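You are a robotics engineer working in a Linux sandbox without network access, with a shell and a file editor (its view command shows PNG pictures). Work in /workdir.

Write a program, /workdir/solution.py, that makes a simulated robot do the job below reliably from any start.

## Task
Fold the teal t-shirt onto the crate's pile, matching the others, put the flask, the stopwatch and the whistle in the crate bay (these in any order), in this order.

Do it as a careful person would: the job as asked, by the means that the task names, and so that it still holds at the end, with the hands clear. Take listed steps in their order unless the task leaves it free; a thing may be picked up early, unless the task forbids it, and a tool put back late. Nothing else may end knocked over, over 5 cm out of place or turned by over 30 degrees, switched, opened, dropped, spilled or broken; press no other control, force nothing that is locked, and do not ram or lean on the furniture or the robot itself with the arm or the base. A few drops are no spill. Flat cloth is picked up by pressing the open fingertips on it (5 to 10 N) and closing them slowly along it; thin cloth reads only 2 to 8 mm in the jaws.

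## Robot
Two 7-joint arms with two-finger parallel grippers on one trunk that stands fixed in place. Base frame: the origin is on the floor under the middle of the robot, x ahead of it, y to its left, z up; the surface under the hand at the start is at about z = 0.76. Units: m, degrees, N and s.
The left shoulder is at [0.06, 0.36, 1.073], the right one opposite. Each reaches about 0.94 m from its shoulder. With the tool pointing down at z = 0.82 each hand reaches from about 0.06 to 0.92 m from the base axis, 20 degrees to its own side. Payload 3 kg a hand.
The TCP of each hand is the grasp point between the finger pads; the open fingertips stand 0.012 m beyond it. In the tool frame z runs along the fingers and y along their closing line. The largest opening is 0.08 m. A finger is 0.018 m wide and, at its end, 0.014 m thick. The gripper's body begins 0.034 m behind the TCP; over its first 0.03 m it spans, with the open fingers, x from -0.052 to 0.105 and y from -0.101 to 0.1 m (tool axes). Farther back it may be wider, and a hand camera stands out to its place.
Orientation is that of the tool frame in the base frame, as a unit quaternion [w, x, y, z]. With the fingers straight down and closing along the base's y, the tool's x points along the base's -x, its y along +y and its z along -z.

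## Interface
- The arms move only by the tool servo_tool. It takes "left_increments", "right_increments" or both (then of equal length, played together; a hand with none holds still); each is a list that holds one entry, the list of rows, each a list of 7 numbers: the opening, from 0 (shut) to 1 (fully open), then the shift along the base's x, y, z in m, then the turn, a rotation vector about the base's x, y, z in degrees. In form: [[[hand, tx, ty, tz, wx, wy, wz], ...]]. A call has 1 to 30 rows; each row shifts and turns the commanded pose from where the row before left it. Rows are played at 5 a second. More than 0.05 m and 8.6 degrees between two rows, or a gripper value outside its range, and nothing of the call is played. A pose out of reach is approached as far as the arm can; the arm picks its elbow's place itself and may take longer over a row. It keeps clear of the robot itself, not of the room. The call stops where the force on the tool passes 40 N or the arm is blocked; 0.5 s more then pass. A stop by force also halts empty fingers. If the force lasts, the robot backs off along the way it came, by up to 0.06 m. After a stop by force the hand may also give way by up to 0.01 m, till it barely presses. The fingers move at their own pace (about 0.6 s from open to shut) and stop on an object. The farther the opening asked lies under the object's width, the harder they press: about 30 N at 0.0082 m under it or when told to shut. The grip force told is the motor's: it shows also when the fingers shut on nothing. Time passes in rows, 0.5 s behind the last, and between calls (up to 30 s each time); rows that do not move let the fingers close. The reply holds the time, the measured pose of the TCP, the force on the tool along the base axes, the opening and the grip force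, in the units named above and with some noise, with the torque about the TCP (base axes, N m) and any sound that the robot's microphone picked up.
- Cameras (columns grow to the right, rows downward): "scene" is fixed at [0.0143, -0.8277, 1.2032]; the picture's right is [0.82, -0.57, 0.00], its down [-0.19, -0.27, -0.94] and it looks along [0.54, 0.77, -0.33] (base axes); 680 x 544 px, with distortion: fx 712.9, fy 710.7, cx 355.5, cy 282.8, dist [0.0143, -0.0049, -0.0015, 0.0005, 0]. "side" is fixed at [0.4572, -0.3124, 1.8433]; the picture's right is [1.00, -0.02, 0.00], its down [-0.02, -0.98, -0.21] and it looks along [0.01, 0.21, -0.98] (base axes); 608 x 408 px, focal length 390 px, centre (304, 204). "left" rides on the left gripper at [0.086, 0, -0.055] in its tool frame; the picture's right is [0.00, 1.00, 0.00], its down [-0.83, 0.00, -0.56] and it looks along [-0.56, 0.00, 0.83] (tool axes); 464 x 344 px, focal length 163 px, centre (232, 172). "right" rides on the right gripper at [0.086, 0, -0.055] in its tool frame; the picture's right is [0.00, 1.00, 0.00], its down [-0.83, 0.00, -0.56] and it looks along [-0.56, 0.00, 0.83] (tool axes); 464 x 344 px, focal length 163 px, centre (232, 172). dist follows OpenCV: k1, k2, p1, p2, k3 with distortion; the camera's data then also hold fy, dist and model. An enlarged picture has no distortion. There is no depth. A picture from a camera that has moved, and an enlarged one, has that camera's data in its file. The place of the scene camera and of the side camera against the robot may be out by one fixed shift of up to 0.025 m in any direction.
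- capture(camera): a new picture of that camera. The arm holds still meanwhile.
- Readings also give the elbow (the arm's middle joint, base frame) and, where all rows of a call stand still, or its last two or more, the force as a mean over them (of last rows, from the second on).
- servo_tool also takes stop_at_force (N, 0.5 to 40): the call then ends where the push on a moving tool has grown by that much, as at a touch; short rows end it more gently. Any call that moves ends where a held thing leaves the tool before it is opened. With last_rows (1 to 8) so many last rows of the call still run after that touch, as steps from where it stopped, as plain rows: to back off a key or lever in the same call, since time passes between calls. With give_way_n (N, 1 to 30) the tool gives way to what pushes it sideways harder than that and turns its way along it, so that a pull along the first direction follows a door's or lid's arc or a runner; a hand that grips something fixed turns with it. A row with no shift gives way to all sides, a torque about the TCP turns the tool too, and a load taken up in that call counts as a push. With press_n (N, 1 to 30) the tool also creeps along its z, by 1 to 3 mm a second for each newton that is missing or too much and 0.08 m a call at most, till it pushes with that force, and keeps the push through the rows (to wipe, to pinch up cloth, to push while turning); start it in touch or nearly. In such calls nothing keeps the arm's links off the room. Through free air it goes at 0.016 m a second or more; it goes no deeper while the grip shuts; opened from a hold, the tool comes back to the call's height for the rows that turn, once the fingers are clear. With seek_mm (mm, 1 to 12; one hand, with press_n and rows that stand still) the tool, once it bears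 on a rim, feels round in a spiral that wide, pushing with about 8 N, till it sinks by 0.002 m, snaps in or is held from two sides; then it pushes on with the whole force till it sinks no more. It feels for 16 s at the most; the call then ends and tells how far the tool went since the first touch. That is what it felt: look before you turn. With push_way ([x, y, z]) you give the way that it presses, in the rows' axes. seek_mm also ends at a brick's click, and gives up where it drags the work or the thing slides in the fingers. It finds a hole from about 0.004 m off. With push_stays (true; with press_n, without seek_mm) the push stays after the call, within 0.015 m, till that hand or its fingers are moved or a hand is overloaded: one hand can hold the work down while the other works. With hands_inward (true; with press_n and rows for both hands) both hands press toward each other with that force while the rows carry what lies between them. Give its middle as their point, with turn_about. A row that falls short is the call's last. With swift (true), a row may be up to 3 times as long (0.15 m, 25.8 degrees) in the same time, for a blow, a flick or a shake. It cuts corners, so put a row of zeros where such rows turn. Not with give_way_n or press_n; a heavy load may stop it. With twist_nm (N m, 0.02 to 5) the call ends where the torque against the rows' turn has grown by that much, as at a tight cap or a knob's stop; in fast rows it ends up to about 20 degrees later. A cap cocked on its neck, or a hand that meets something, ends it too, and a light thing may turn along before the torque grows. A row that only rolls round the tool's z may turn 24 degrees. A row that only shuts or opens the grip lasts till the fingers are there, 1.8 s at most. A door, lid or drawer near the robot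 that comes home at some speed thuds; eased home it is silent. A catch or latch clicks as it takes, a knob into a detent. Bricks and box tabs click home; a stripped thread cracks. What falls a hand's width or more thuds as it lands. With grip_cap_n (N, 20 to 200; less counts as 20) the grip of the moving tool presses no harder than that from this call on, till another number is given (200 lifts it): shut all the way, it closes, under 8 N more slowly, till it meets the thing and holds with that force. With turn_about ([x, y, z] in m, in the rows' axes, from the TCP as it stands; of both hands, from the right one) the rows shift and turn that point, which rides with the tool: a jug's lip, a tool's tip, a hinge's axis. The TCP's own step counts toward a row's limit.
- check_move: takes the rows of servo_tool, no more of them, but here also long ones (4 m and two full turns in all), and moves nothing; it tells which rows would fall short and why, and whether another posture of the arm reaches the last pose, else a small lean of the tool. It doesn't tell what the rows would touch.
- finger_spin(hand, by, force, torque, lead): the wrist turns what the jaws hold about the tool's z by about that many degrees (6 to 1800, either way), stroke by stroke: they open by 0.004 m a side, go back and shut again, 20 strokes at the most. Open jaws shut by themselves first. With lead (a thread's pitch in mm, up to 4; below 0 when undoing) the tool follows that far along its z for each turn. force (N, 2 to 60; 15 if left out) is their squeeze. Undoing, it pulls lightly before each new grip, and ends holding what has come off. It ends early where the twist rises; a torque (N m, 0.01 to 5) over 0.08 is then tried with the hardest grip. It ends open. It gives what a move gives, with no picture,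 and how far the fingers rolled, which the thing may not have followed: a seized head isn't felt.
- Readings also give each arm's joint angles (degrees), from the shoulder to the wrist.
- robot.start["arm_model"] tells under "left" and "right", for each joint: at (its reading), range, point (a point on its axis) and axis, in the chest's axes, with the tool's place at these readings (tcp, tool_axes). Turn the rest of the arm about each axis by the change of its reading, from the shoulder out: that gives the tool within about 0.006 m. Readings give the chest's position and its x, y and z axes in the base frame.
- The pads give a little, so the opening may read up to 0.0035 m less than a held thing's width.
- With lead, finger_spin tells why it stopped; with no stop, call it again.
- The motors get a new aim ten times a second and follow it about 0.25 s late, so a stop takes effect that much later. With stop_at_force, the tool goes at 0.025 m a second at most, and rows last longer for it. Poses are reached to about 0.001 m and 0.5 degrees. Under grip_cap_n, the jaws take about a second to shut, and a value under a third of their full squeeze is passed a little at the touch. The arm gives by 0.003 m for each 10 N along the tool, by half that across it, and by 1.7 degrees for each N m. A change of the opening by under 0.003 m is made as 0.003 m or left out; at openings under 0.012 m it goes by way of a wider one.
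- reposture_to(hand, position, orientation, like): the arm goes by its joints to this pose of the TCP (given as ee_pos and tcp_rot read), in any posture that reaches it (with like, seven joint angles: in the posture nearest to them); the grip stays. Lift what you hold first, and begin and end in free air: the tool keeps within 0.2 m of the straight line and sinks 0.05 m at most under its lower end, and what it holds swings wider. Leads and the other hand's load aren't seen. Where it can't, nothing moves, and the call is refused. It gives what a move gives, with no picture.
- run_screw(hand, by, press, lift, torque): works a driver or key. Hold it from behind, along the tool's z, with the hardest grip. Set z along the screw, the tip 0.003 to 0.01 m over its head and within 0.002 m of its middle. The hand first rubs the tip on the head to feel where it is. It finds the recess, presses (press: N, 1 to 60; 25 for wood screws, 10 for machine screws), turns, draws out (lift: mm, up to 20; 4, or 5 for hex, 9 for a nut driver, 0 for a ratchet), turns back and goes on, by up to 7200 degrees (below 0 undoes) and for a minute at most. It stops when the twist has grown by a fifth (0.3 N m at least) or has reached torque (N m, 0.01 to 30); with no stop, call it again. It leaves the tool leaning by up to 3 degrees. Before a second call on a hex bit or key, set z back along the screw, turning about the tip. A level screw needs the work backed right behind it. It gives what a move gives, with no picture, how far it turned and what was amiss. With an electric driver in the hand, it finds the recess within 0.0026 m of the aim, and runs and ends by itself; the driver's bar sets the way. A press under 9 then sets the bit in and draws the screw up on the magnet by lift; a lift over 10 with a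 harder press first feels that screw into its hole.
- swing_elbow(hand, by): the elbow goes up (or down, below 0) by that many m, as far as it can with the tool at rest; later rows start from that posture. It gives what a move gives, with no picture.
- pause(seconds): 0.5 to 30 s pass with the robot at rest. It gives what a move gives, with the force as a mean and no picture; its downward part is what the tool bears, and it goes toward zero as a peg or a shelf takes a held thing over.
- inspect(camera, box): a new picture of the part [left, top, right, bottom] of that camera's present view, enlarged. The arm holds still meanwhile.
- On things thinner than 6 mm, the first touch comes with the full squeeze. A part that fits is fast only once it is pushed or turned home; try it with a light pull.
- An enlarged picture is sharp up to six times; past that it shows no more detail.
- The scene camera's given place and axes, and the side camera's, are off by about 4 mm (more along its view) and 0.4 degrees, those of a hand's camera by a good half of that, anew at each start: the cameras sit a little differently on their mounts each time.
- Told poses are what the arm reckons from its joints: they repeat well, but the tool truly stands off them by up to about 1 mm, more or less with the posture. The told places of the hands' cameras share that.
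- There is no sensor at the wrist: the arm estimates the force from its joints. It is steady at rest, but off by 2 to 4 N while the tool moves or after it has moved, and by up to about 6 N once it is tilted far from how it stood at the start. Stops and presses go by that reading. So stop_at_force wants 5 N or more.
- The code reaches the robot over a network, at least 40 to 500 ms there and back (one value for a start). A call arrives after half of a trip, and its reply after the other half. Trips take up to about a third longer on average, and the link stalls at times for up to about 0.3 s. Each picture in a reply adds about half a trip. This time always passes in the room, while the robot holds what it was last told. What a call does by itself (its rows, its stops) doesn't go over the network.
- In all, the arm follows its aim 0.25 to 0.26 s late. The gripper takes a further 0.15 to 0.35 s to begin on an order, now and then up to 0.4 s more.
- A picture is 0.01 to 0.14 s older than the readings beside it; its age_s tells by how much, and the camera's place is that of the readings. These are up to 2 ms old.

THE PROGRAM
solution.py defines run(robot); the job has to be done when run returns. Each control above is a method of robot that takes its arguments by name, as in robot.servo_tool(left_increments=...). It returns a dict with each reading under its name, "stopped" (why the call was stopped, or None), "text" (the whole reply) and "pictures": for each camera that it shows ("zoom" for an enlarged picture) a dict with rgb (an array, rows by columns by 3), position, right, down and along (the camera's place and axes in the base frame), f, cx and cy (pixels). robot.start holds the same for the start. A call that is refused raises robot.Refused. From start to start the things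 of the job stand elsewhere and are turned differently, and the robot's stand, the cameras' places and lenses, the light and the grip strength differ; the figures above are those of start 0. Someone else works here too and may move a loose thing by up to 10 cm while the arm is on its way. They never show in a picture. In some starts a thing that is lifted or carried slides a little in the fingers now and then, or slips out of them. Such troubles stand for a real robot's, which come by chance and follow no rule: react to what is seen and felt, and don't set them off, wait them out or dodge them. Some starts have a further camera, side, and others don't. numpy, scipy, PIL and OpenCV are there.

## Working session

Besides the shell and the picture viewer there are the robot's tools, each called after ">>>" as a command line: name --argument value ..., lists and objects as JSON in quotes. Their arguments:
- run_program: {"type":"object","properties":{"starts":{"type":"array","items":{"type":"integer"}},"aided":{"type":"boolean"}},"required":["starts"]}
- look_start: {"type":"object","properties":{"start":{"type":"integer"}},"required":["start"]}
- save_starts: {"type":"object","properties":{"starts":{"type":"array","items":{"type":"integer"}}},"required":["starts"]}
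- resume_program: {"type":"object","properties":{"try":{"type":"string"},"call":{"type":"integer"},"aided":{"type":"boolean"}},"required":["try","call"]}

Start 0 reads:
time_s: 0.0
left_ee_pos: [0.5394, 0.2459, 1.0972]
left_tcp_rot: [0.001, 0.0, 1.0, 0.0]
left_force: [0.0, 0.0, 0.0]
left_ft_torque: [0.0, 0.0, 0.0]
left_width: 0.0801
left_grasp_force: 0.1
left_joint angles: [7.2, -10.6, 5.9, 126.5, 1.1, 63.9, 12.5]
left_elbow: [0.082, 0.349, 1.399]
right_ee_pos: [0.5226, -0.1927, 1.1292]
right_tcp_rot: [0.001, 0.001, 1.0, -0.001]
right_force: [0.0, 0.0, 0.0]
right_ft_torque: [0.0, 0.0, 0.0]
right_width: 0.0801
right_grasp_force: 0.0
right_joint angles: [12.3, -11.9, 7.1, 123.2, 1.5, 68.6, 18.7]
right_elbow: [0.0721, -0.347, 1.3991]
chest position: [-0.0001, -0.0001, 1.0731]
chest axes: [[1.0, 0.0, 0.0], [0.0, 1.0, 0.0], [0.0, 0.0, 1.0]]
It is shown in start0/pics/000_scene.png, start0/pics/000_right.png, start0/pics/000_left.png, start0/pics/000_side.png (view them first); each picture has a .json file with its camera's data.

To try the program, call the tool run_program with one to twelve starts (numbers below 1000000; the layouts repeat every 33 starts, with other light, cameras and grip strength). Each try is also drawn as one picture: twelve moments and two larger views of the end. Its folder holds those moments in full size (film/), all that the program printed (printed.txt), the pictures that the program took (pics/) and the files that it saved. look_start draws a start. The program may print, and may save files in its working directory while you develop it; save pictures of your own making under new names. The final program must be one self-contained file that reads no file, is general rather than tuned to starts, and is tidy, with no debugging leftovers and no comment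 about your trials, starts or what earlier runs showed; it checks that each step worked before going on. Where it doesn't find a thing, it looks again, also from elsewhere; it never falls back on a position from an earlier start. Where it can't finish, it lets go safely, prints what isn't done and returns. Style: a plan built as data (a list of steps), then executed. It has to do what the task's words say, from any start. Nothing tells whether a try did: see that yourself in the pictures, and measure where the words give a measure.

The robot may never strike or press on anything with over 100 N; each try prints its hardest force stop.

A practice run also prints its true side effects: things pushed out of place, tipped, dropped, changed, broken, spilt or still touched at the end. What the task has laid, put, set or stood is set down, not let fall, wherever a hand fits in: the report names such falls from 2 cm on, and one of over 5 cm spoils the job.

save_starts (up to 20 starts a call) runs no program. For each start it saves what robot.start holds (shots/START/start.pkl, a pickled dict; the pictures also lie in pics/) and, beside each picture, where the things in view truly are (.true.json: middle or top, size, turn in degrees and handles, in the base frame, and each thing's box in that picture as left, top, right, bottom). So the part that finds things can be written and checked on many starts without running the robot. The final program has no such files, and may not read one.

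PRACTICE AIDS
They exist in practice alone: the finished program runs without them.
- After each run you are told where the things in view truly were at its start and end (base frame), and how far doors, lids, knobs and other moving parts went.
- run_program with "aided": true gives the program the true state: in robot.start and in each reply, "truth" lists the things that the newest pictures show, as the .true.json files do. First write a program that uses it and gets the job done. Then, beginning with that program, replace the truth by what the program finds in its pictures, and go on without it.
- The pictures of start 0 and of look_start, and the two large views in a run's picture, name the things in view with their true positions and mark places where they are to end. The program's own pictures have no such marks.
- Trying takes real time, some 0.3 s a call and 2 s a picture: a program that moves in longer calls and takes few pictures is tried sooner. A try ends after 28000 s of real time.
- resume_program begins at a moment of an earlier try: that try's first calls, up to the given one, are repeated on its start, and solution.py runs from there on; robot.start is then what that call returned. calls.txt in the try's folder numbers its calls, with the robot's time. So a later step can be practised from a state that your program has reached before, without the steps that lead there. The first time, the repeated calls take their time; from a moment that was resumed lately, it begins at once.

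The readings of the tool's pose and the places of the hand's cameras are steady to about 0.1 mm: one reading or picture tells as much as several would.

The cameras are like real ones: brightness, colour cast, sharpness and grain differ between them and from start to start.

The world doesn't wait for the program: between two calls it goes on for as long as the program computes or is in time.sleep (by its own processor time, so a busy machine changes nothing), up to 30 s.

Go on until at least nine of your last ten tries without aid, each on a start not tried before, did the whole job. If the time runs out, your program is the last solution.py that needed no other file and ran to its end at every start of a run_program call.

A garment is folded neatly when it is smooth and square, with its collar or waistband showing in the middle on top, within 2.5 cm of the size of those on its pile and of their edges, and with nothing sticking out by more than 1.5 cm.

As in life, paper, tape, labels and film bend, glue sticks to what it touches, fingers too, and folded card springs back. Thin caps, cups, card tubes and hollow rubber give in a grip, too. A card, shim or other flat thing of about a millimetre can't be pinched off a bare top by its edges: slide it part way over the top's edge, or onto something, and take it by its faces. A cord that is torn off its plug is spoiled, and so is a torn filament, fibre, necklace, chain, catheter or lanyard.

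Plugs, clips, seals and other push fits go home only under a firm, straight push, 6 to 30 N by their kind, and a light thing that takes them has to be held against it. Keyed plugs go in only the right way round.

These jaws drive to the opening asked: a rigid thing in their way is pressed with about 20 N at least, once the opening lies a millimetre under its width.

```bash
cd /workdir; ls -laR . | head -50; cat start0/pics/*.json; nproc; free -g; python3 -c "import cv2, scipy, numpy; print(cv2.__version__, scipy.__version__, numpy.__version__)"; python3 --version; pip list 2>/dev/null
```

```text
.:
total 16
drwxr-xr-x  4 agent agent 4096 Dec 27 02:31 .
drwxr-xr-x 22 root  root  4096 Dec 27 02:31 ..
drwxr-xr-x  2 agent agent 4096 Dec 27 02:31 pics
drwxr-xr-x  3 agent agent 4096 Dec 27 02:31 start0

./pics:
total 8
drwxr-xr-x 2 agent agent 4096 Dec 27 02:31 .
drwxr-xr-x 4 agent agent 4096 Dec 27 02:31 ..

./start0:
total 12
drwxr-xr-x 3 agent agent 4096 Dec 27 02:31 .
drwxr-xr-x 4 agent agent 4096 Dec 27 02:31 ..
drwxr-xr-x 2 agent agent 4096 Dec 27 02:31 pics

./start0/pics:
total 1312
drwxr-xr-x 2 agent agent   4096 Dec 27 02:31 .
drwxr-xr-x 3 agent agent   4096 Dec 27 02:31 ..
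-rw-r--r-- 1 agent agent    193 Jan  1  1970 000_left.json
-rw-r--r-- 1 agent agent 204769 Jan  1  1970 000_left.png
-rw-r--r-- 1 agent agent    196 Jan  1  1970 000_right.json
-rw-r--r-- 1 agent agent 230990 Jan  1  1970 000_right.png
-rw-r--r-- 1 agent agent    277 Jan  1  1970 000_scene.json
-rw-r--r-- 1 agent agent 541270 Jan  1  1970 000_scene.png
-rw-r--r-- 1 agent agent    198 Jan  1  1970 000_side.json
-rw-r--r-- 1 agent agent 332930 Jan  1  1970 000_side.png
{"position": [0.4536, 0.2451, 1.1516], "right": [-0.0016, 1.0, 0.0018], "down": [0.8271, 0.0003, 0.562], "along": [0.562, 0.0025, -0.8271], "f": 163.2, "cx": 232.0, "cy": 172.0, "age_s": 0.033}{"position": [0.4371, -0.1926, 1.1836], "right": [-0.0003, 1.0, 0.0003], "down": [0.8269, 0.0001, 0.5624], "along": [0.5624, 0.0003, -0.8269], "f": 163.2, "cx": 232.0, "cy": 172.0, "age_s": 0.046}{"position": [0.0143, -0.8277, 1.2032], "right": [0.8189, -0.5739, 0.0], "down": [-0.1913, -0.273, -0.9428], "along": [0.5411, 0.7721, -0.3333], "f": 712.9, "cx": 355.5, "cy": 282.8, "fy": 710.7, "dist": [0.0143, -0.0049, -0.0015, 0.0005, 0], "model": "radial", "age_s": 0.076}{"position": [0.4572, -0.3124, 1.8433], "right": [0.9997, -0.0247, 0.0], "down": [-0.0241, -0.9767, -0.2133], "along": [0.0053, 0.2133, -0.977], "f": 390.5, "cx": 304.0, "cy": 204.0, "age_s": 0.046}2
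               total        used        free      shared  buff/cache   available
Mem:               3           0           3           0           0           3
Swap:              0           0           0
4.12.0 1.16.1 2.3.5
Python 3.13.15
```

View /workdir/start0/pics/000_scene.png

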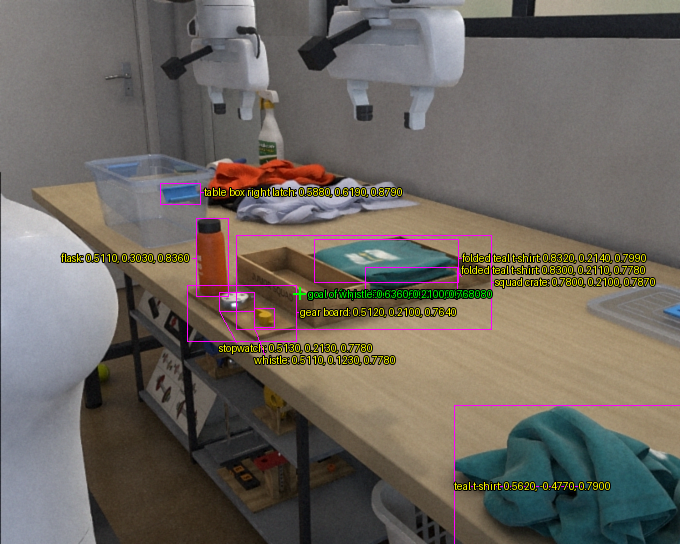

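View /workdir/start0/pics/000_side.png

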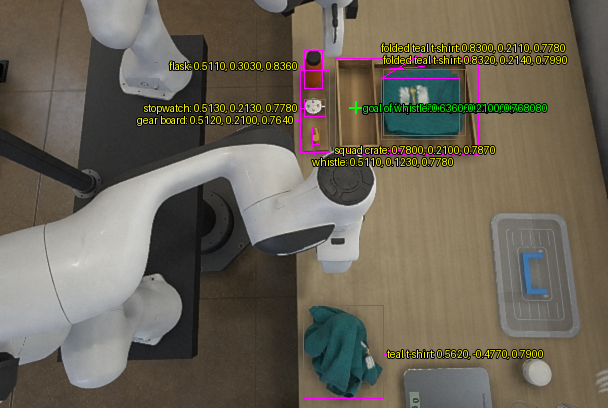

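View /workdir/start0/pics/000_left.png

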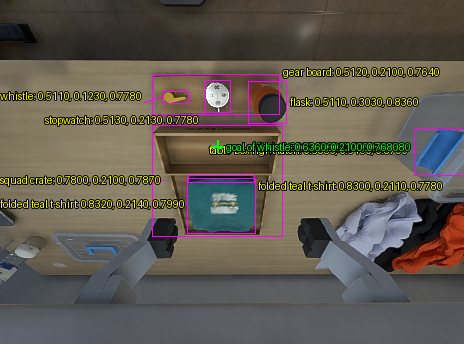

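View /workdir/start0/pics/000_right.png

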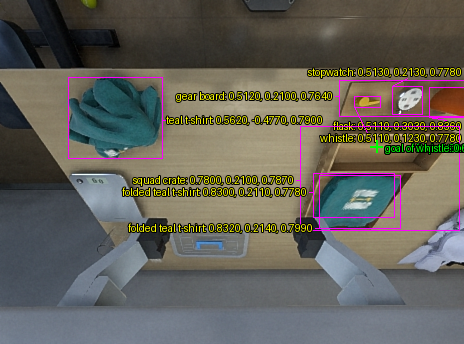

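>>> save_starts --starts '[0,1,2,3,4,5,6,7,8,9,10,11,12,13,14,15,16,17,18,19]'

```text
shots/0: start.pkl, pics/000_scene.true.json, pics/000_right.true.json, pics/000_left.true.json, pics/000_side.true.json
shots/1: start.pkl, pics/000_scene.true.json, pics/000_right.true.json, pics/000_left.true.json, pics/000_side.true.json
shots/2: start.pkl, pics/000_scene.true.json, pics/000_right.true.json, pics/000_left.true.json, pics/000_side.true.json
shots/3: start.pkl, pics/000_scene.true.json, pics/000_right.true.json, pics/000_left.true.json, pics/000_side.true.json
shots/4: start.pkl, pics/000_scene.true.json, pics/000_right.true.json, pics/000_left.true.json, pics/000_side.true.json
shots/5: start.pkl, pics/000_scene.true.json, pics/000_right.true.json, pics/000_left.true.json, pics/000_side.true.json
shots/6: start.pkl, pics/000_scene.true.json, pics/000_right.true.json, pics/000_left.true.json, pics/000_side.true.json
shots/7: start.pkl, pics/000_scene.true.json, pics/000_right.true.json, pics/000_left.true.json, pics/000_side.true.json
shots/8: start.pkl, pics/000_scene.true.json, pics/000_right.true.json, pics/000_left.true.json, pics/000_side.true.json
shots/9: start.pkl, pics/000_scene.true.json, pics/000_right.true.json, pics/000_left.true.json, pics/000_side.true.json
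shots/10: start.pkl, pics/000_scene.true.json, pics/000_right.true.json, pics/000_left.true.json, pics/000_side.true.json
shots/11: start.pkl, pics/000_scene.true.json, pics/000_right.true.json, pics/000_left.true.json, pics/000_side.true.json
shots/12: start.pkl, pics/000_scene.true.json, pics/000_right.true.json, pics/000_left.true.json, pics/000_side.true.json
shots/13: start.pkl, pics/000_scene.true.json, pics/000_right.true.json, pics/000_left.true.json, pics/000_side.true.json
shots/14: start.pkl, pics/000_scene.true.json, pics/000_right.true.json, pics/000_left.true.json, pics/000_side.true.json
shots/15: start.pkl, pics/000_scene.true.json, pics/000_right.true.json, pics/000_left.true.json, pics/000_side.true.json
shots/16: start.pkl, pics/000_scene.true.json, pics/000_right.true.json, pics/000_left.true.json, pics/000_side.true.json
shots/17: start.pkl, pics/000_scene.true.json, pics/000_right.true.json, pics/000_left.true.json, pics/000_side.true.json
shots/18: start.pkl, pics/000_scene.true.json, pics/000_right.true.json, pics/000_left.true.json, pics/000_side.true.json
shots/19: start.pkl, pics/000_scene.true.json, pics/000_right.true.json, pics/000_left.true.json, pics/000_side.true.json
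```

```bash
cd /workdir; ls shots/0 shots/0/pics; cat shots/0/pics/000_scene.true.json; echo; cat shots/0/pics/000_side.true.json; python3 -c "
import pickle
d=pickle.load(open('shots/0/start.pkl','rb'))
for k,v in d.items():
    if k=='pictures':
        for c,p in v.items(): print(c,{a:(b if a!='rgb' else b.shape) for a,b in p.items()})
    else: print(k,':',v)
"
```

```text
shots/0:
pics
start.pkl

shots/0/pics:
000_left.json
000_left.png
000_left.true.json
000_right.json
000_right.png
000_right.true.json
000_scene.json
000_scene.png
000_scene.true.json
000_side.json
000_side.png
000_side.true.json
{"time_s": 0.0, "things": [{"name": "teal t-shirt", "centre": [0.562, -0.477, 0.79], "corners": [[0.54, -0.58, 0.773], [0.67, -0.526, 0.766], [0.574, -0.377, 0.769], [0.481, -0.371, 0.775]], "top_z": 0.848, "own_corners": [[0.487, -0.447, 0.762], [0.548, -0.504, 0.765], [0.54, -0.56, 0.761], [0.518, -0.381, 0.761]], "lies_open": 0.18, "neck": [0.658, -0.513, 0.769], "box": [454, 405, 711, 567]}, {"name": "flask", "centre": [0.511, 0.303, 0.836], "size": [0.05, 0.05, 0.134], "yaw": -97.0, "tilt": 0, "foot_top_z": [0.769, 0.903], "box": [196, 218, 228, 296]}, {"name": "crate bay", "top": [0.636, 0.21, 0.768], "size": [0.268, 0.1], "yaw": -90.0}, {"name": "stopwatch", "centre": [0.513, 0.213, 0.778], "size": [0.052, 0.06, 0.018], "yaw": -89.0, "tilt": 0, "foot_top_z": [0.769, 0.787], "box": [219, 292, 254, 311]}, {"name": "whistle", "centre": [0.511, 0.123, 0.778], "size": [0.045, 0.021, 0.018], "yaw": -77.0, "tilt": 0, "foot_top_z": [0.769, 0.787], "box": [254, 308, 274, 327]}, {"name": "gear board", "centre": [0.512, 0.21, 0.764], "size": [0.26, 0.075, 0.009], "yaw": -89.0, "tilt": 0, "foot_top_z": [0.76, 0.769], "box": [187, 285, 296, 341]}, {"name": "squad crate", "centre":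 [0.78, 0.21, 0.787], "size": [0.28, 0.4, 0.055], "yaw": -90.0, "tilt": 0, "foot_top_z": [0.76, 0.815], "box": [236, 235, 491, 329]}, {"name": "folded teal t-shirt", "centre": [0.832, 0.214, 0.799], "size": [0.215, 0.244, 0.021], "yaw": -89.0, "tilt": 0, "foot_top_z": [0.789, 0.809], "box": [314, 239, 458, 282]}, {"name": "folded teal t-shirt", "centre": [0.83, 0.211, 0.778], "size": [0.215, 0.244, 0.021], "yaw": -91.0, "tilt": 0, "foot_top_z": [0.768, 0.789], "box": [365, 267, 457, 294]}, {"name": "table box right latch", "centre": [0.588, 0.619, 0.879], "handles": [[0.588, 0.62, 0.871]], "moves": "turns", "axis": [1.0, 0.05, 0.0], "pivot": [0.587, 0.626, 0.898], "now": 148.0, "shut_open": [0.0, 150.0], "box": [160, 183, 200, 204]}]}
{"time_s": 0.0, "things": [{"name": "teal t-shirt", "centre": [0.562, -0.477, 0.79], "corners": [[0.54, -0.58, 0.773], [0.67, -0.526, 0.766], [0.574, -0.377, 0.769], [0.481, -0.371, 0.775]], "top_z": 0.848, "own_corners": [[0.487, -0.447, 0.762], [0.548, -0.504, 0.765], [0.54, -0.56, 0.761], [0.518, -0.381, 0.761]], "lies_open": 0.18, "neck": [0.658, -0.513, 0.769], "box": [303, 305, 383, 398]}, {"name": "flask", "centre": [0.511, 0.303, 0.836], "size": [0.05, 0.05, 0.134], "yaw": -97.0, "tilt": 0, "foot_top_z": [0.769, 0.903], "box": [304, 50, 322, 88]}, {"name": "crate bay", "top": [0.636, 0.21, 0.768], "size": [0.268, 0.1], "yaw": -90.0}, {"name": "stopwatch", "centre": [0.513, 0.213, 0.778], "size": [0.052, 0.06, 0.018], "yaw": -89.0, "tilt": 0, "foot_top_z": [0.769, 0.787], "box": [304, 99, 325, 116]}, {"name": "whistle", "centre": [0.511, 0.123, 0.778], "size": [0.045, 0.021, 0.018], "yaw": -77.0, "tilt": 0, "foot_top_z": [0.769, 0.787], "box": [312, 127, 319, 144]}, {"name": "gear board", "centre": [0.512, 0.21, 0.764], "size": [0.26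, 0.075, 0.009], "yaw": -89.0, "tilt": 0, "foot_top_z": [0.76, 0.769], "box": [300, 70, 329, 152]}, {"name": "squad crate", "centre": [0.78, 0.21, 0.787], "size": [0.28, 0.4, 0.055], "yaw": -90.0, "tilt": 0, "foot_top_z": [0.76, 0.815], "box": [335, 58, 478, 154]}, {"name": "folded teal t-shirt", "centre": [0.832, 0.214, 0.799], "size": [0.215, 0.244, 0.021], "yaw": -89.0, "tilt": 0, "foot_top_z": [0.789, 0.809], "box": [383, 69, 465, 135]}, {"name": "folded teal t-shirt", "centre": [0.83, 0.211, 0.778], "size": [0.215, 0.244, 0.021], "yaw": -91.0, "tilt": 0, "foot_top_z": [0.768, 0.789], "box": [381, 78, 459, 139]}, {"name": "table box right latch", "centre": [0.588, 0.619, 0.879], "handles": [[0.588, 0.62, 0.871]], "moves": "turns", "axis": [1.0, 0.05, 0.0], "pivot": [0.587, 0.626, 0.898], "now": 148.0, "shut_open": [0.0, 150.0]}]}stopped : None
text : time_s: 0.0
left_ee_pos: [0.5394, 0.2459, 1.0972]
left_tcp_rot: [0.001, 0.0, 1.0, 0.0]
left_force: [0.0, 0.0, 0.0]
left_ft_torque: [0.0, 0.0, 0.0]
left_width: 0.0801
left_grasp_force: 0.1
left_joint angles: [7.2, -10.6, 5.9, 126.5, 1.1, 63.9, 12.5]
left_elbow: [0.082, 0.349, 1.399]
right_ee_pos: [0.5226, -0.1927, 1.1292]
right_tcp_rot: [0.001, 0.001, 1.0, -0.001]
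right_force: [0.0, 0.0, 0.0]
right_ft_torque: [0.0, 0.0, 0.0]
right_width: 0.0801
right_grasp_force: 0.0
right_joint angles: [12.3, -11.9, 7.1, 123.2, 1.5, 68.6, 18.7]
right_elbow: [0.0721, -0.347, 1.3991]
chest position: [-0.0001, -0.0001, 1.0731]
chest axes: [[1.0, 0.0, 0.0], [0.0, 1.0, 0.0], [0.0, 0.0, 1.0]]
time_s : 0.0
left_ee_pos : [0.5394, 0.2459, 1.0972]
left_tcp_rot : [0.001, 0.0, 1.0, 0.0]
left_force : [0.0, 0.0, 0.0]
left_ft_torque : [0.0, 0.0, 0.0]
left_width : 0.0801
left_grasp_force : 0.1
left_joint angles : [7.2, -10.6, 5.9, 126.5, 1.1, 63.9, 12.5]
left_elbow : [0.082, 0.349, 1.399]
right_ee_pos : [0.5226, -0.1927, 1.1292]
right_tcp_rot : [0.001, 0.001, 1.0, -0.001]
right_force : [0.0, 0.0, 0.0]
right_ft_torque : [0.0, 0.0, 0.0]
right_width : 0.0801
right_grasp_force : 0.0
right_joint angles : [12.3, -11.9, 7.1, 123.2, 1.5, 68.6, 18.7]
right_elbow : [0.0721, -0.347, 1.3991]
chest position : [-0.0001, -0.0001, 1.0731]
chest axes : [[1.0, 0.0, 0.0], [0.0, 1.0, 0.0], [0.0, 0.0, 1.0]]
scene {'position': array([ 0.0143, -0.8277,  1.2032]), 'right': array([ 0.8189, -0.5739,  0.    ]), 'down': array([-0.1913, -0.273 , -0.9428]), 'along': array([ 0.5411,  0.7721, -0.3333]), 'f': 712.9, 'cx': 355.5, 'cy': 282.8, 'fy': 710.7, 'dist': array([ 0.0143, -0.0049, -0.0015,  0.0005,  0.    ]), 'model': 'radial', 'age_s': 0.076, 'rgb': (544, 680, 3)}
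right {'position': array([ 0.4371, -0.1926,  1.1836]), 'right': array([-3.e-04,  1.e+00,  3.e-04]), 'down': array([8.269e-01, 1.000e-04, 5.624e-01]), 'along': array([ 5.624e-01,  3.000e-04, -8.269e-01]), 'f': 163.2, 'cx': 232.0, 'cy': 172.0, 'age_s': 0.046, 'rgb': (344, 464, 3)}
left {'position': array([0.4536, 0.2451, 1.1516]), 'right': array([-0.0016,  1.    ,  0.0018]), 'down': array([8.271e-01, 3.000e-04, 5.620e-01]), 'along': array([ 0.562 ,  0.0025, -0.8271]), 'f': 163.2, 'cx': 232.0, 'cy': 172.0, 'age_s': 0.033, 'rgb': (344, 464, 3)}
side {'position': array([ 0.4572, -0.3124,  1.8433]), 'right': array([ 0.9997, -0.0247,  0.    ]), 'down': array([-0.0241, -0.9767, -0.2133]), 'along': array([ 0.0053,  0.2133, -0.977 ]), 'f': 390.5, 'cx': 304.0, 'cy': 204.0, 'age_s': 0.046, 'rgb': (408, 608, 3)}
arm_model : {'left': {'at': [7.19, -10.55, 5.9, 126.54, 1.15, 63.91, 12.52], 'range': [[-164.0, 164.0], [-99.0, 99.0], [-164.0, 164.0], [6.0, 174.0], [-164.0, 164.0], [-33.0, 179.0], [-209.0, 119.0]], 'point': [[0.06, 0.36, 0.0], [0.06, 0.36, 0.0], [0.0026, 0.3672, 0.3107], [0.0816, 0.3487, 0.3257], [0.4534, 0.2648, 0.2312], [0.4534, 0.2648, 0.2312], [0.5395, 0.2458, 0.1243]], 'axis': [[0.0, 0.0, -1.0], [0.1251, 0.9921, 0.0], [0.1817, -0.0229, -0.9831], [0.2248, 0.9742, 0.0188], [-0.8773, 0.1939, 0.439], [0.2162, 0.9763, 0.0008], [-0.001, -0.0006, 1.0]], 'slides': [False, False, False, False, False, False, False], 'tcp': [0.5396, 0.2459, 0.0243], 'tool_axes': [[-1.0, -0.0006, -0.001], [-0.0006, 1.0, 0.0006], [0.001, 0.0006, -1.0]]}, 'right': {'at': [12.26, -11.9, 7.11, 123.15, 1.49, 68.62, 18.74], 'range': [[-164.0, 164.0], [-99.0, 99.0], [-164.0, 164.0], [6.0, 174.0], [-164.0, 164.0], [-33.0, 179.0], [-209.0, 119.0]], 'point': [[0.06, -0.36, 0.0], [0.06, -0.36, 0.0], [-0.0037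, -0.3738, 0.3092], [0.0724, -0.3469, 0.3261], [0.439, -0.2207, 0.2632], [0.439, -0.2207, 0.2632], [0.5225, -0.1927, 0.1563]], 'axis': [[0.0, 0.0, 1.0], [-0.2124, 0.9772, 0.0], [-0.2015, -0.0438, 0.9785], [-0.3291, 0.944, -0.0255], [0.8826, 0.2979, -0.3637], [-0.3202, 0.9473, -0.0013], [0.0012, -0.0009, -1.0]], 'slides': [False, False, False, False, False, False, False], 'tcp': [0.5226, -0.1927, 0.0563], 'tool_axes': [[-1.0, 0.001, -0.0012], [0.001, 1.0, -0.0009], [0.0012, -0.0009, -1.0]]}}
```

>>> save_starts --starts '[20,21,22,23,24,25,26,27,28,29,30,31,32,33,34,35]'

```text
shots/20: start.pkl, pics/000_scene.true.json, pics/000_right.true.json, pics/000_left.true.json, pics/000_side.true.json
shots/21: start.pkl, pics/000_scene.true.json, pics/000_right.true.json, pics/000_left.true.json, pics/000_side.true.json
shots/22: start.pkl, pics/000_scene.true.json, pics/000_right.true.json, pics/000_left.true.json, pics/000_side.true.json
shots/23: start.pkl, pics/000_scene.true.json, pics/000_right.true.json, pics/000_left.true.json, pics/000_side.true.json
shots/24: start.pkl, pics/000_scene.true.json, pics/000_right.true.json, pics/000_left.true.json, pics/000_side.true.json
shots/25: start.pkl, pics/000_scene.true.json, pics/000_right.true.json, pics/000_left.true.json, pics/000_side.true.json
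shots/26: start.pkl, pics/000_scene.true.json, pics/000_right.true.json, pics/000_left.true.json, pics/000_side.true.json
shots/27: start.pkl, pics/000_scene.true.json, pics/000_right.true.json, pics/000_left.true.json, pics/000_side.true.json
shots/28: start.pkl, pics/000_scene.true.json, pics/000_right.true.json, pics/000_left.true.json, pics/000_side.true.json
shots/29: start.pkl, pics/000_scene.true.json, pics/000_right.true.json, pics/000_left.true.json, pics/000_side.true.json
shots/30: start.pkl, pics/000_scene.true.json, pics/000_right.true.json, pics/000_left.true.json, pics/000_side.true.json
shots/31: start.pkl, pics/000_scene.true.json, pics/000_right.true.json, pics/000_left.true.json, pics/000_side.true.json
shots/32: start.pkl, pics/000_scene.true.json, pics/000_right.true.json, pics/000_left.true.json, pics/000_side.true.json
shots/33: start.pkl, pics/000_scene.true.json, pics/000_right.true.json, pics/000_left.true.json, pics/000_side.true.json
shots/34: start.pkl, pics/000_scene.true.json, pics/000_right.true.json, pics/000_left.true.json, pics/000_side.true.json
shots/35: start.pkl, pics/000_scene.true.json, pics/000_right.true.json, pics/000_left.true.json, pics/000_side.true.json
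```

```bash
cd /workdir; mkdir -p tmp; cat > tools_sheet.py <<'E'
import pickle,sys,numpy as np,cv2
def sheet(cam,starts,out,cols=4,scale=1.0):
    ims=[]
    for s in starts:
        d=pickle.load(open(f'shots/{s}/start.pkl','rb'))
        if cam not in d['pictures']: continue
        im=d['pictures'][cam]['rgb'][:,:,::-1].copy()
        im=cv2.resize(im,None,fx=scale,fy=scale,interpolation=cv2.INTER_AREA)
        cv2.putText(im,str(s),(5,20),0,0.7,(0,255,255),2)
        ims.append(im)
    h=max(i.shape[0] for i in ims);w=max(i.shape[1] for i in ims)
    rows=(len(ims)+cols-1)//cols
    S=np.zeros((rows*h,cols*w,3),np.uint8)
    for k,i in enumerate(ims):
        S[k//cols*h:k//cols*h+i.shape[0],k%cols*w:k%cols*w+i.shape[1]]=i
    cv2.imwrite(out,S)
if __name__=='__main__':
    sheet('scene',range(0,12),'tmp/s0.png',4,0.7)
    sheet('side',range(0,12),'tmp/s1.png',3,1)
E
python3 tools_sheet.py; python3 - <<'E'
import json,glob,pickle
for s in range(20):
    th={}
    for f in glob.glob(f'/workdir/shots/{s}/pics/*.true.json'):
        for t in json.load(open(f))['things']: th.setdefault(t['name'],t)
    d=pickle.load(open(f'/workdir/shots/{s}/start.pkl','rb'))
    print(s,list(d['pictures']),d['left_ee_pos'],d['right_ee_pos'],d['chest position'])
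    for n,t in th.items():
        print('    ',n,t.get('centre',t.get('top')),t.get('size'),t.get('yaw'),t.get('lies_open'),t.get('top_z'))
E
```

```text
0 ['scene', 'right', 'left', 'side'] [0.5394, 0.2459, 1.0972] [0.5226, -0.1927, 1.1292] [-0.0001, -0.0001, 1.0731]
     teal t-shirt [0.562, -0.477, 0.79] None None 0.18 0.848
     flask [0.511, 0.303, 0.836] [0.05, 0.05, 0.134] -97.0 None None
     crate bay [0.636, 0.21, 0.768] [0.268, 0.1] -90.0 None None
     stopwatch [0.513, 0.213, 0.778] [0.052, 0.06, 0.018] -89.0 None None
     whistle [0.511, 0.123, 0.778] [0.045, 0.021, 0.018] -77.0 None None
     gear board [0.512, 0.21, 0.764] [0.26, 0.075, 0.009] -89.0 None None
     squad crate [0.78, 0.21, 0.787] [0.28, 0.4, 0.055] -90.0 None None
     folded teal t-shirt [0.832, 0.214, 0.799] [0.215, 0.244, 0.021] -89.0 None None
     table box right latch [0.588, 0.619, 0.879] None None None None
1 ['scene', 'right', 'left', 'side'] [0.5847, 0.3823, 1.0794] [0.5315, -0.1923, 1.0449] [-0.0, 0.0001, 1.0731]
     teal t-shirt [0.706, -0.35, 0.79] None None 0.18 0.848
     flask [0.623, 0.324, 0.836] [0.05, 0.05, 0.134] -101.0 None None
     crate bay [0.736, 0.26, 0.768] [0.268, 0.1] -90.0 None None
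     stopwatch [0.62, 0.234, 0.778] [0.052, 0.06, 0.018] -93.0 None None
     whistle [0.611, 0.145, 0.778] [0.045, 0.021, 0.018] -81.0 None None
     gear board [0.618, 0.231, 0.764] [0.26, 0.075, 0.009] -93.0 None None
     table box right latch [0.79, 0.671, 0.879] None None None None
     squad crate [0.88, 0.26, 0.787] [0.28, 0.4, 0.055] -90.0 None None
2 ['scene', 'right', 'left', 'side'] [0.0688, 0.78, 1.043] [0.6373, 0.019, 1.0665] [-0.0, 0.0001, 1.0729]
     teal t-shirt [0.787, 0.192, 0.79] None None 0.18 0.848
     flask [0.269, 0.607, 0.836] [0.05, 0.05, 0.134] -57.0 None None
     crate bay [0.407, 0.634, 0.768] [0.268, 0.1] -45.0 None None
     stopwatch [0.329, 0.539, 0.778] [0.052, 0.06, 0.018] -49.0 None None
     whistle [0.385, 0.47, 0.778] [0.045, 0.021, 0.018] -37.0 None None
     table box right latch [0.131, 0.891, 0.879] None None None None
     storage box [0.034, 1.035, 0.84] [0.326, 0.202, 0.16] -56.0 None None
3 ['scene', 'right', 'left', 'side'] [0.5065, 0.3524, 1.1217] [0.4803, -0.0685, 1.022] [0.0, 0.0002, 1.0728]
     teal t-shirt [0.675, -0.328, 0.79] None None 0.18 0.848
     flask [0.613, 0.393, 0.836] [0.05, 0.05, 0.134] -98.0 None None
     crate bay [0.736, 0.31, 0.768] [0.268, 0.1] -90.0 None None
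     stopwatch [0.614, 0.303, 0.778] [0.052, 0.06, 0.018] -90.0 None None
     whistle [0.611, 0.214, 0.778] [0.045, 0.021, 0.018] -78.0 None None
     gear board [0.613, 0.3, 0.764] [0.26, 0.075, 0.009] -90.0 None None
4 ['scene', 'right', 'left', 'side'] [0.4431, 0.3527, 1.0488] [0.563, -0.0995, 1.1014] [-0.0001, -0.0, 1.0729]
     teal t-shirt [0.535, -0.278, 0.79] None None 0.18 0.848
     flask [0.471, 0.414, 0.836] [0.05, 0.05, 0.134] -98.0 None None
     crate bay [0.586, 0.31, 0.768] [0.268, 0.1] -90.0 None None
     stopwatch [0.472, 0.324, 0.778] [0.052, 0.06, 0.018] -90.0 None None
     whistle [0.468, 0.234, 0.778] [0.045, 0.021, 0.018] -78.0 None None
     gear board [0.471, 0.321, 0.764] [0.26, 0.075, 0.009] -90.0 None None
     squad crate [0.73, 0.31, 0.787] [0.28, 0.4, 0.055] -90.0 None None
     table box right latch [0.567, 0.709, 0.879] None None None None
     folded teal t-shirt [0.782, 0.314, 0.799] [0.215, 0.244, 0.021] -89.0 None None
5 ['scene', 'right', 'left', 'side'] [0.4667, 0.4631, 1.0736] [0.3601, -0.4516, 1.0297] [0.0001, -0.0002, 1.0731]
     teal t-shirt [0.294, -0.697, 0.79] None None 0.18 0.848
     flask [0.687, -0.12, 0.836] [0.05, 0.05, 0.134] -145.0 None None
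     crate bay [0.704, -0.266, 0.768] [0.268, 0.1] -135.0 None None
     stopwatch [0.622, -0.183, 0.778] [0.052, 0.06, 0.018] -137.0 None None
     whistle [0.555, -0.241, 0.778] [0.045, 0.021, 0.018] -125.0 None None
6 ['scene', 'right', 'left', 'side'] [0.3874, 0.3655, 1.0705] [0.5959, -0.1332, 1.1174] [0.0, 0.0002, 1.073]
     teal t-shirt [0.566, -0.286, 0.79] None None 0.18 0.848
     flask [0.467, 0.251, 0.836] [0.05, 0.05, 0.134] 83.0 None None
     crate bay [0.586, 0.31, 0.768] [0.268, 0.1] -90.0 None None
     stopwatch [0.464, 0.341, 0.778] [0.052, 0.06, 0.018] 91.0 None None
     whistle [0.466, 0.43, 0.778] [0.045, 0.021, 0.018] 103.0 None None
     gear board [0.465, 0.344, 0.764] [0.26, 0.075, 0.009] 91.0 None None
     table box right latch [0.577, 0.712, 0.879] None None None None
     squad crate [0.73, 0.31, 0.787] [0.28, 0.4, 0.055] -90.0 None None
7 ['scene', 'right', 'left', 'side'] [0.6671, 0.1295, 1.0896] [0.4669, -0.4057, 1.0575] [0.0001, 0.0001, 1.0731]
     teal t-shirt [0.465, -0.539, 0.79] None None 0.18 0.848
     flask [0.41, 0.132, 0.836] [0.05, 0.05, 0.134] -99.0 None None
     crate bay [0.536, 0.06, 0.768] [0.268, 0.1] -90.0 None None
     stopwatch [0.41, 0.042, 0.778] [0.052, 0.06, 0.018] -91.0 None None
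     whistle [0.405, -0.048, 0.778] [0.045, 0.021, 0.018] -79.0 None None
     folded teal t-shirt [0.732, 0.064, 0.799] [0.215, 0.244, 0.021] -89.0 None None
     squad crate [0.68, 0.06, 0.787] [0.28, 0.4, 0.055] -90.0 None None
     gear board [0.409, 0.039, 0.764] [0.26, 0.075, 0.009] -91.0 None None
     table box right latch [0.475, 0.477, 0.879] None None None None
8 ['scene', 'right', 'left', 'side'] [0.5421, 0.2945, 1.0841] [0.5601, -0.1168, 1.0731] [0.0, 0.0, 1.073]
     teal t-shirt [0.498, -0.35, 0.79] None None 0.18 0.848
     flask [0.417, 0.323, 0.836] [0.05, 0.05, 0.134] -101.0 None None
     crate bay [0.536, 0.26, 0.768] [0.268, 0.1] -90.0 None None
     stopwatch [0.414, 0.233, 0.778] [0.052, 0.06, 0.018] -93.0 None None
     whistle [0.406, 0.143, 0.778] [0.045, 0.021, 0.018] -81.0 None None
     squad crate [0.68, 0.26, 0.787] [0.28, 0.4, 0.055] -90.0 None None
     folded teal t-shirt [0.732, 0.264, 0.799] [0.215, 0.244, 0.021] -89.0 None None
     gear board [0.413, 0.23, 0.764] [0.26, 0.075, 0.009] -93.0 None None
     table box right latch [0.583, 0.658, 0.879] None None None None
9 ['scene', 'right', 'left', 'side'] [0.6249, 0.2479, 1.1043] [0.5086, -0.2139, 1.0498] [0.0001, -0.0001, 1.0731]
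     teal t-shirt [0.432, -0.471, 0.79] None None 0.18 0.848
     flask [0.374, 0.285, 0.836] [0.05, 0.05, 0.134] -101.0 None None
     crate bay [0.487, 0.212, 0.768] [0.268, 0.1] -91.0 None None
     stopwatch [0.371, 0.195, 0.778] [0.052, 0.06, 0.018] -93.0 None None
     whistle [0.362, 0.106, 0.778] [0.045, 0.021, 0.018] -81.0 None None
     folded teal t-shirt [0.683, 0.214, 0.799] [0.215, 0.244, 0.021] -90.0 None None
     squad crate [0.631, 0.21, 0.787] [0.28, 0.4, 0.055] -91.0 None None
     gear board [0.369, 0.192, 0.764] [0.26, 0.075, 0.009] -93.0 None None
     table box right latch [0.486, 0.596, 0.879] None None None None
10 ['scene', 'right', 'left', 'side'] [0.5649, 0.2626, 1.0215] [0.646, -0.2182, 1.0343] [0.0001, 0.0, 1.0728]
     teal t-shirt [0.628, -0.461, 0.79] None None 0.18 0.848
     flask [0.561, 0.271, 0.836] [0.05, 0.05, 0.134] -97.0 None None
     crate bay [0.687, 0.22, 0.768] [0.268, 0.1] -90.0 None None
     stopwatch [0.564, 0.182, 0.778] [0.052, 0.06, 0.018] -89.0 None None
     whistle [0.562, 0.092, 0.778] [0.045, 0.021, 0.018] -77.0 None None
     gear board [0.563, 0.179, 0.764] [0.26, 0.075, 0.009] -89.0 None None
     squad crate [0.831, 0.221, 0.787] [0.28, 0.4, 0.055] -90.0 None None
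     folded teal t-shirt [0.883, 0.225, 0.799] [0.215, 0.244, 0.021] -89.0 None None
     table box right latch [0.66, 0.645, 0.879] None None None None
11 ['scene', 'right', 'left', 'side'] [0.5817, 0.1933, 1.0708] [0.5563, -0.2867, 1.1076] [0.0, -0.0001, 1.073]
     teal t-shirt [0.376, -0.439, 0.79] None None 0.18 0.848
     flask [0.314, 0.241, 0.836] [0.05, 0.05, 0.134] -100.0 None None
     crate bay [0.436, 0.16, 0.768] [0.268, 0.1] -90.0 None None
     stopwatch [0.311, 0.151, 0.778] [0.052, 0.06, 0.018] -92.0 None None
     whistle [0.304, 0.062, 0.778] [0.045, 0.021, 0.018] -80.0 None None
     folded teal t-shirt [0.632, 0.164, 0.799] [0.215, 0.244, 0.021] -89.0 None None
     squad crate [0.58, 0.16, 0.787] [0.28, 0.4, 0.055] -90.0 None None
     gear board [0.31, 0.148, 0.764] [0.26, 0.075, 0.009] -92.0 None None
     table box right latch [0.403, 0.558, 0.879] None None None None
12 ['scene', 'right', 'left', 'side'] [0.1925, 0.7585, 1.03] [0.5356, 0.108, 1.0324] [0.0001, 0.0, 1.0731]
     teal t-shirt [0.576, 0.059, 0.79] None None 0.18 0.848
     flask [0.51, 0.716, 0.836] [0.05, 0.05, 0.134] -98.0 None None
     crate bay [0.636, 0.66, 0.768] [0.268, 0.1] -90.0 None None
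     stopwatch [0.511, 0.626, 0.778] [0.052, 0.06, 0.018] -90.0 None None
     whistle [0.508, 0.536, 0.778] [0.045, 0.021, 0.018] -78.0 None None
     gear board [0.51, 0.623, 0.764] [0.26, 0.075, 0.009] -90.0 None None
13 ['scene', 'right', 'left', 'side'] [0.4933, 0.342, 1.0591] [0.6056, -0.186, 1.1062] [0.0001, -0.0001, 1.073]
     teal t-shirt [0.694, -0.268, 0.79] None None 0.18 0.848
     flask [0.621, 0.377, 0.836] [0.05, 0.05, 0.134] -102.0 None None
     crate bay [0.736, 0.31, 0.768] [0.268, 0.1] -90.0 None None
     stopwatch [0.616, 0.287, 0.778] [0.052, 0.06, 0.018] -94.0 None None
     whistle [0.606, 0.198, 0.778] [0.045, 0.021, 0.018] -82.0 None None
     gear board [0.615, 0.284, 0.764] [0.26, 0.075, 0.009] -94.0 None None
14 ['scene', 'right', 'left', 'side'] [0.482, 0.0546, 1.032] [0.4609, -0.276, 1.036] [-0.0, -0.0, 1.0731]
     teal t-shirt [0.316, -0.574, 0.79] None None 0.18 0.848
     flask [0.275, 0.193, 0.836] [0.05, 0.05, 0.134] -98.0 None None
     crate bay [0.387, 0.108, 0.768] [0.268, 0.1] -89.0 None None
     stopwatch [0.276, 0.103, 0.778] [0.052, 0.06, 0.018] -90.0 None None
     whistle [0.273, 0.013, 0.778] [0.045, 0.021, 0.018] -78.0 None None
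     folded teal t-shirt [0.583, 0.116, 0.799] [0.215, 0.244, 0.021] -88.0 None None
     squad crate [0.531, 0.11, 0.787] [0.28, 0.4, 0.055] -89.0 None None
     gear board [0.275, 0.1, 0.764] [0.26, 0.075, 0.009] -90.0 None None
15 ['scene', 'right', 'left', 'side'] [0.5408, 0.1784, 1.0768] [0.5702, -0.2334, 1.0834] [-0.0, -0.0001, 1.073]
     teal t-shirt [0.571, -0.526, 0.79] None None 0.18 0.848
     flask [0.498, 0.123, 0.836] [0.05, 0.05, 0.134] 73.0 None None
     crate bay [0.636, 0.16, 0.768] [0.268, 0.1] -90.0 None None
     stopwatch [0.51, 0.212, 0.778] [0.052, 0.06, 0.018] 81.0 None None
     whistle [0.527, 0.3, 0.778] [0.045, 0.021, 0.018] 93.0 None None
     gear board [0.512, 0.215, 0.764] [0.26, 0.075, 0.009] 81.0 None None
     squad crate [0.78, 0.16, 0.787] [0.28, 0.4, 0.055] -90.0 None None
     folded teal t-shirt [0.832, 0.164, 0.799] [0.215, 0.244, 0.021] -89.0 None None
     table box right latch [0.594, 0.544, 0.879] None None None None
16 ['scene', 'right', 'left', 'side'] [0.5565, 0.3649, 1.0336] [0.5422, -0.1944, 1.0698] [0.0001, -0.0, 1.073]
     teal t-shirt [0.626, -0.313, 0.79] None None 0.18 0.848
     flask [0.563, 0.322, 0.836] [0.05, 0.05, 0.134] -100.0 None None
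     crate bay [0.686, 0.26, 0.768] [0.268, 0.1] -90.0 None None
     stopwatch [0.561, 0.232, 0.778] [0.052, 0.06, 0.018] -92.0 None None
     whistle [0.554, 0.142, 0.778] [0.045, 0.021, 0.018] -80.0 None None
     gear board [0.559, 0.229, 0.764] [0.26, 0.075, 0.009] -92.0 None None
     table box right latch [0.651, 0.676, 0.879] None None None None
     squad crate [0.83, 0.26, 0.787] [0.28, 0.4, 0.055] -90.0 None None
     folded teal t-shirt [0.882, 0.264, 0.799] [0.215, 0.244, 0.021] -89.0 None None
17 ['scene', 'right', 'left', 'side'] [0.5234, 0.3423, 1.0214] [0.5067, -0.1862, 1.0896] [-0.0, -0.0001, 1.073]
     teal t-shirt [0.623, -0.491, 0.79] None None 0.18 0.848
     flask [0.574, 0.414, 0.836] [0.05, 0.05, 0.134] -100.0 None None
     crate bay [0.686, 0.21, 0.768] [0.268, 0.1] -90.0 None None
     stopwatch [0.572, 0.324, 0.778] [0.052, 0.06, 0.018] -92.0 None None
     whistle [0.566, 0.234, 0.778] [0.045, 0.021, 0.018] -80.0 None None
     gear board [0.571, 0.321, 0.764] [0.26, 0.075, 0.009] -92.0 None None
     table box right latch [0.636, 0.636, 0.879] None None None None
     squad crate [0.83, 0.21, 0.787] [0.28, 0.4, 0.055] -90.0 None None
     folded teal t-shirt [0.882, 0.214, 0.799] [0.215, 0.244, 0.021] -89.0 None None
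18 ['scene', 'right', 'left', 'side'] [0.6069, 0.2336, 1.1146] [0.5974, -0.1837, 1.0995] [-0.0001, 0.0001, 1.0729]
     teal t-shirt [0.431, -0.458, 0.79] None None 0.18 0.848
     flask [0.354, 0.274, 0.836] [0.05, 0.05, 0.134] -97.0 None None
     crate bay [0.486, 0.197, 0.768] [0.268, 0.1] -91.0 None None
     stopwatch [0.357, 0.184, 0.778] [0.052, 0.06, 0.018] -89.0 None None
     whistle [0.356, 0.095, 0.778] [0.045, 0.021, 0.018] -77.0 None None
     folded teal t-shirt [0.682, 0.199, 0.799] [0.215, 0.244, 0.021] -90.0 None None
     squad crate [0.63, 0.195, 0.787] [0.28, 0.4, 0.055] -91.0 None None
     gear board [0.356, 0.181, 0.764] [0.26, 0.075, 0.009] -89.0 None None
19 ['scene', 'right', 'left', 'side'] [0.496, 0.243, 1.0732] [0.6529, -0.206, 1.0661] [0.0001, -0.0, 1.0731]
     teal t-shirt [0.66, -0.413, 0.79] None None 0.18 0.848
     flask [0.625, 0.343, 0.836] [0.05, 0.05, 0.134] -98.0 None None
     crate bay [0.736, 0.26, 0.768] [0.268, 0.1] -90.0 None None
     stopwatch [0.626, 0.253, 0.778] [0.052, 0.06, 0.018] -90.0 None None
     whistle [0.623, 0.163, 0.778] [0.045, 0.021, 0.018] -78.0 None None
     gear board [0.625, 0.25, 0.764] [0.26, 0.075, 0.009] -90.0 None None
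```

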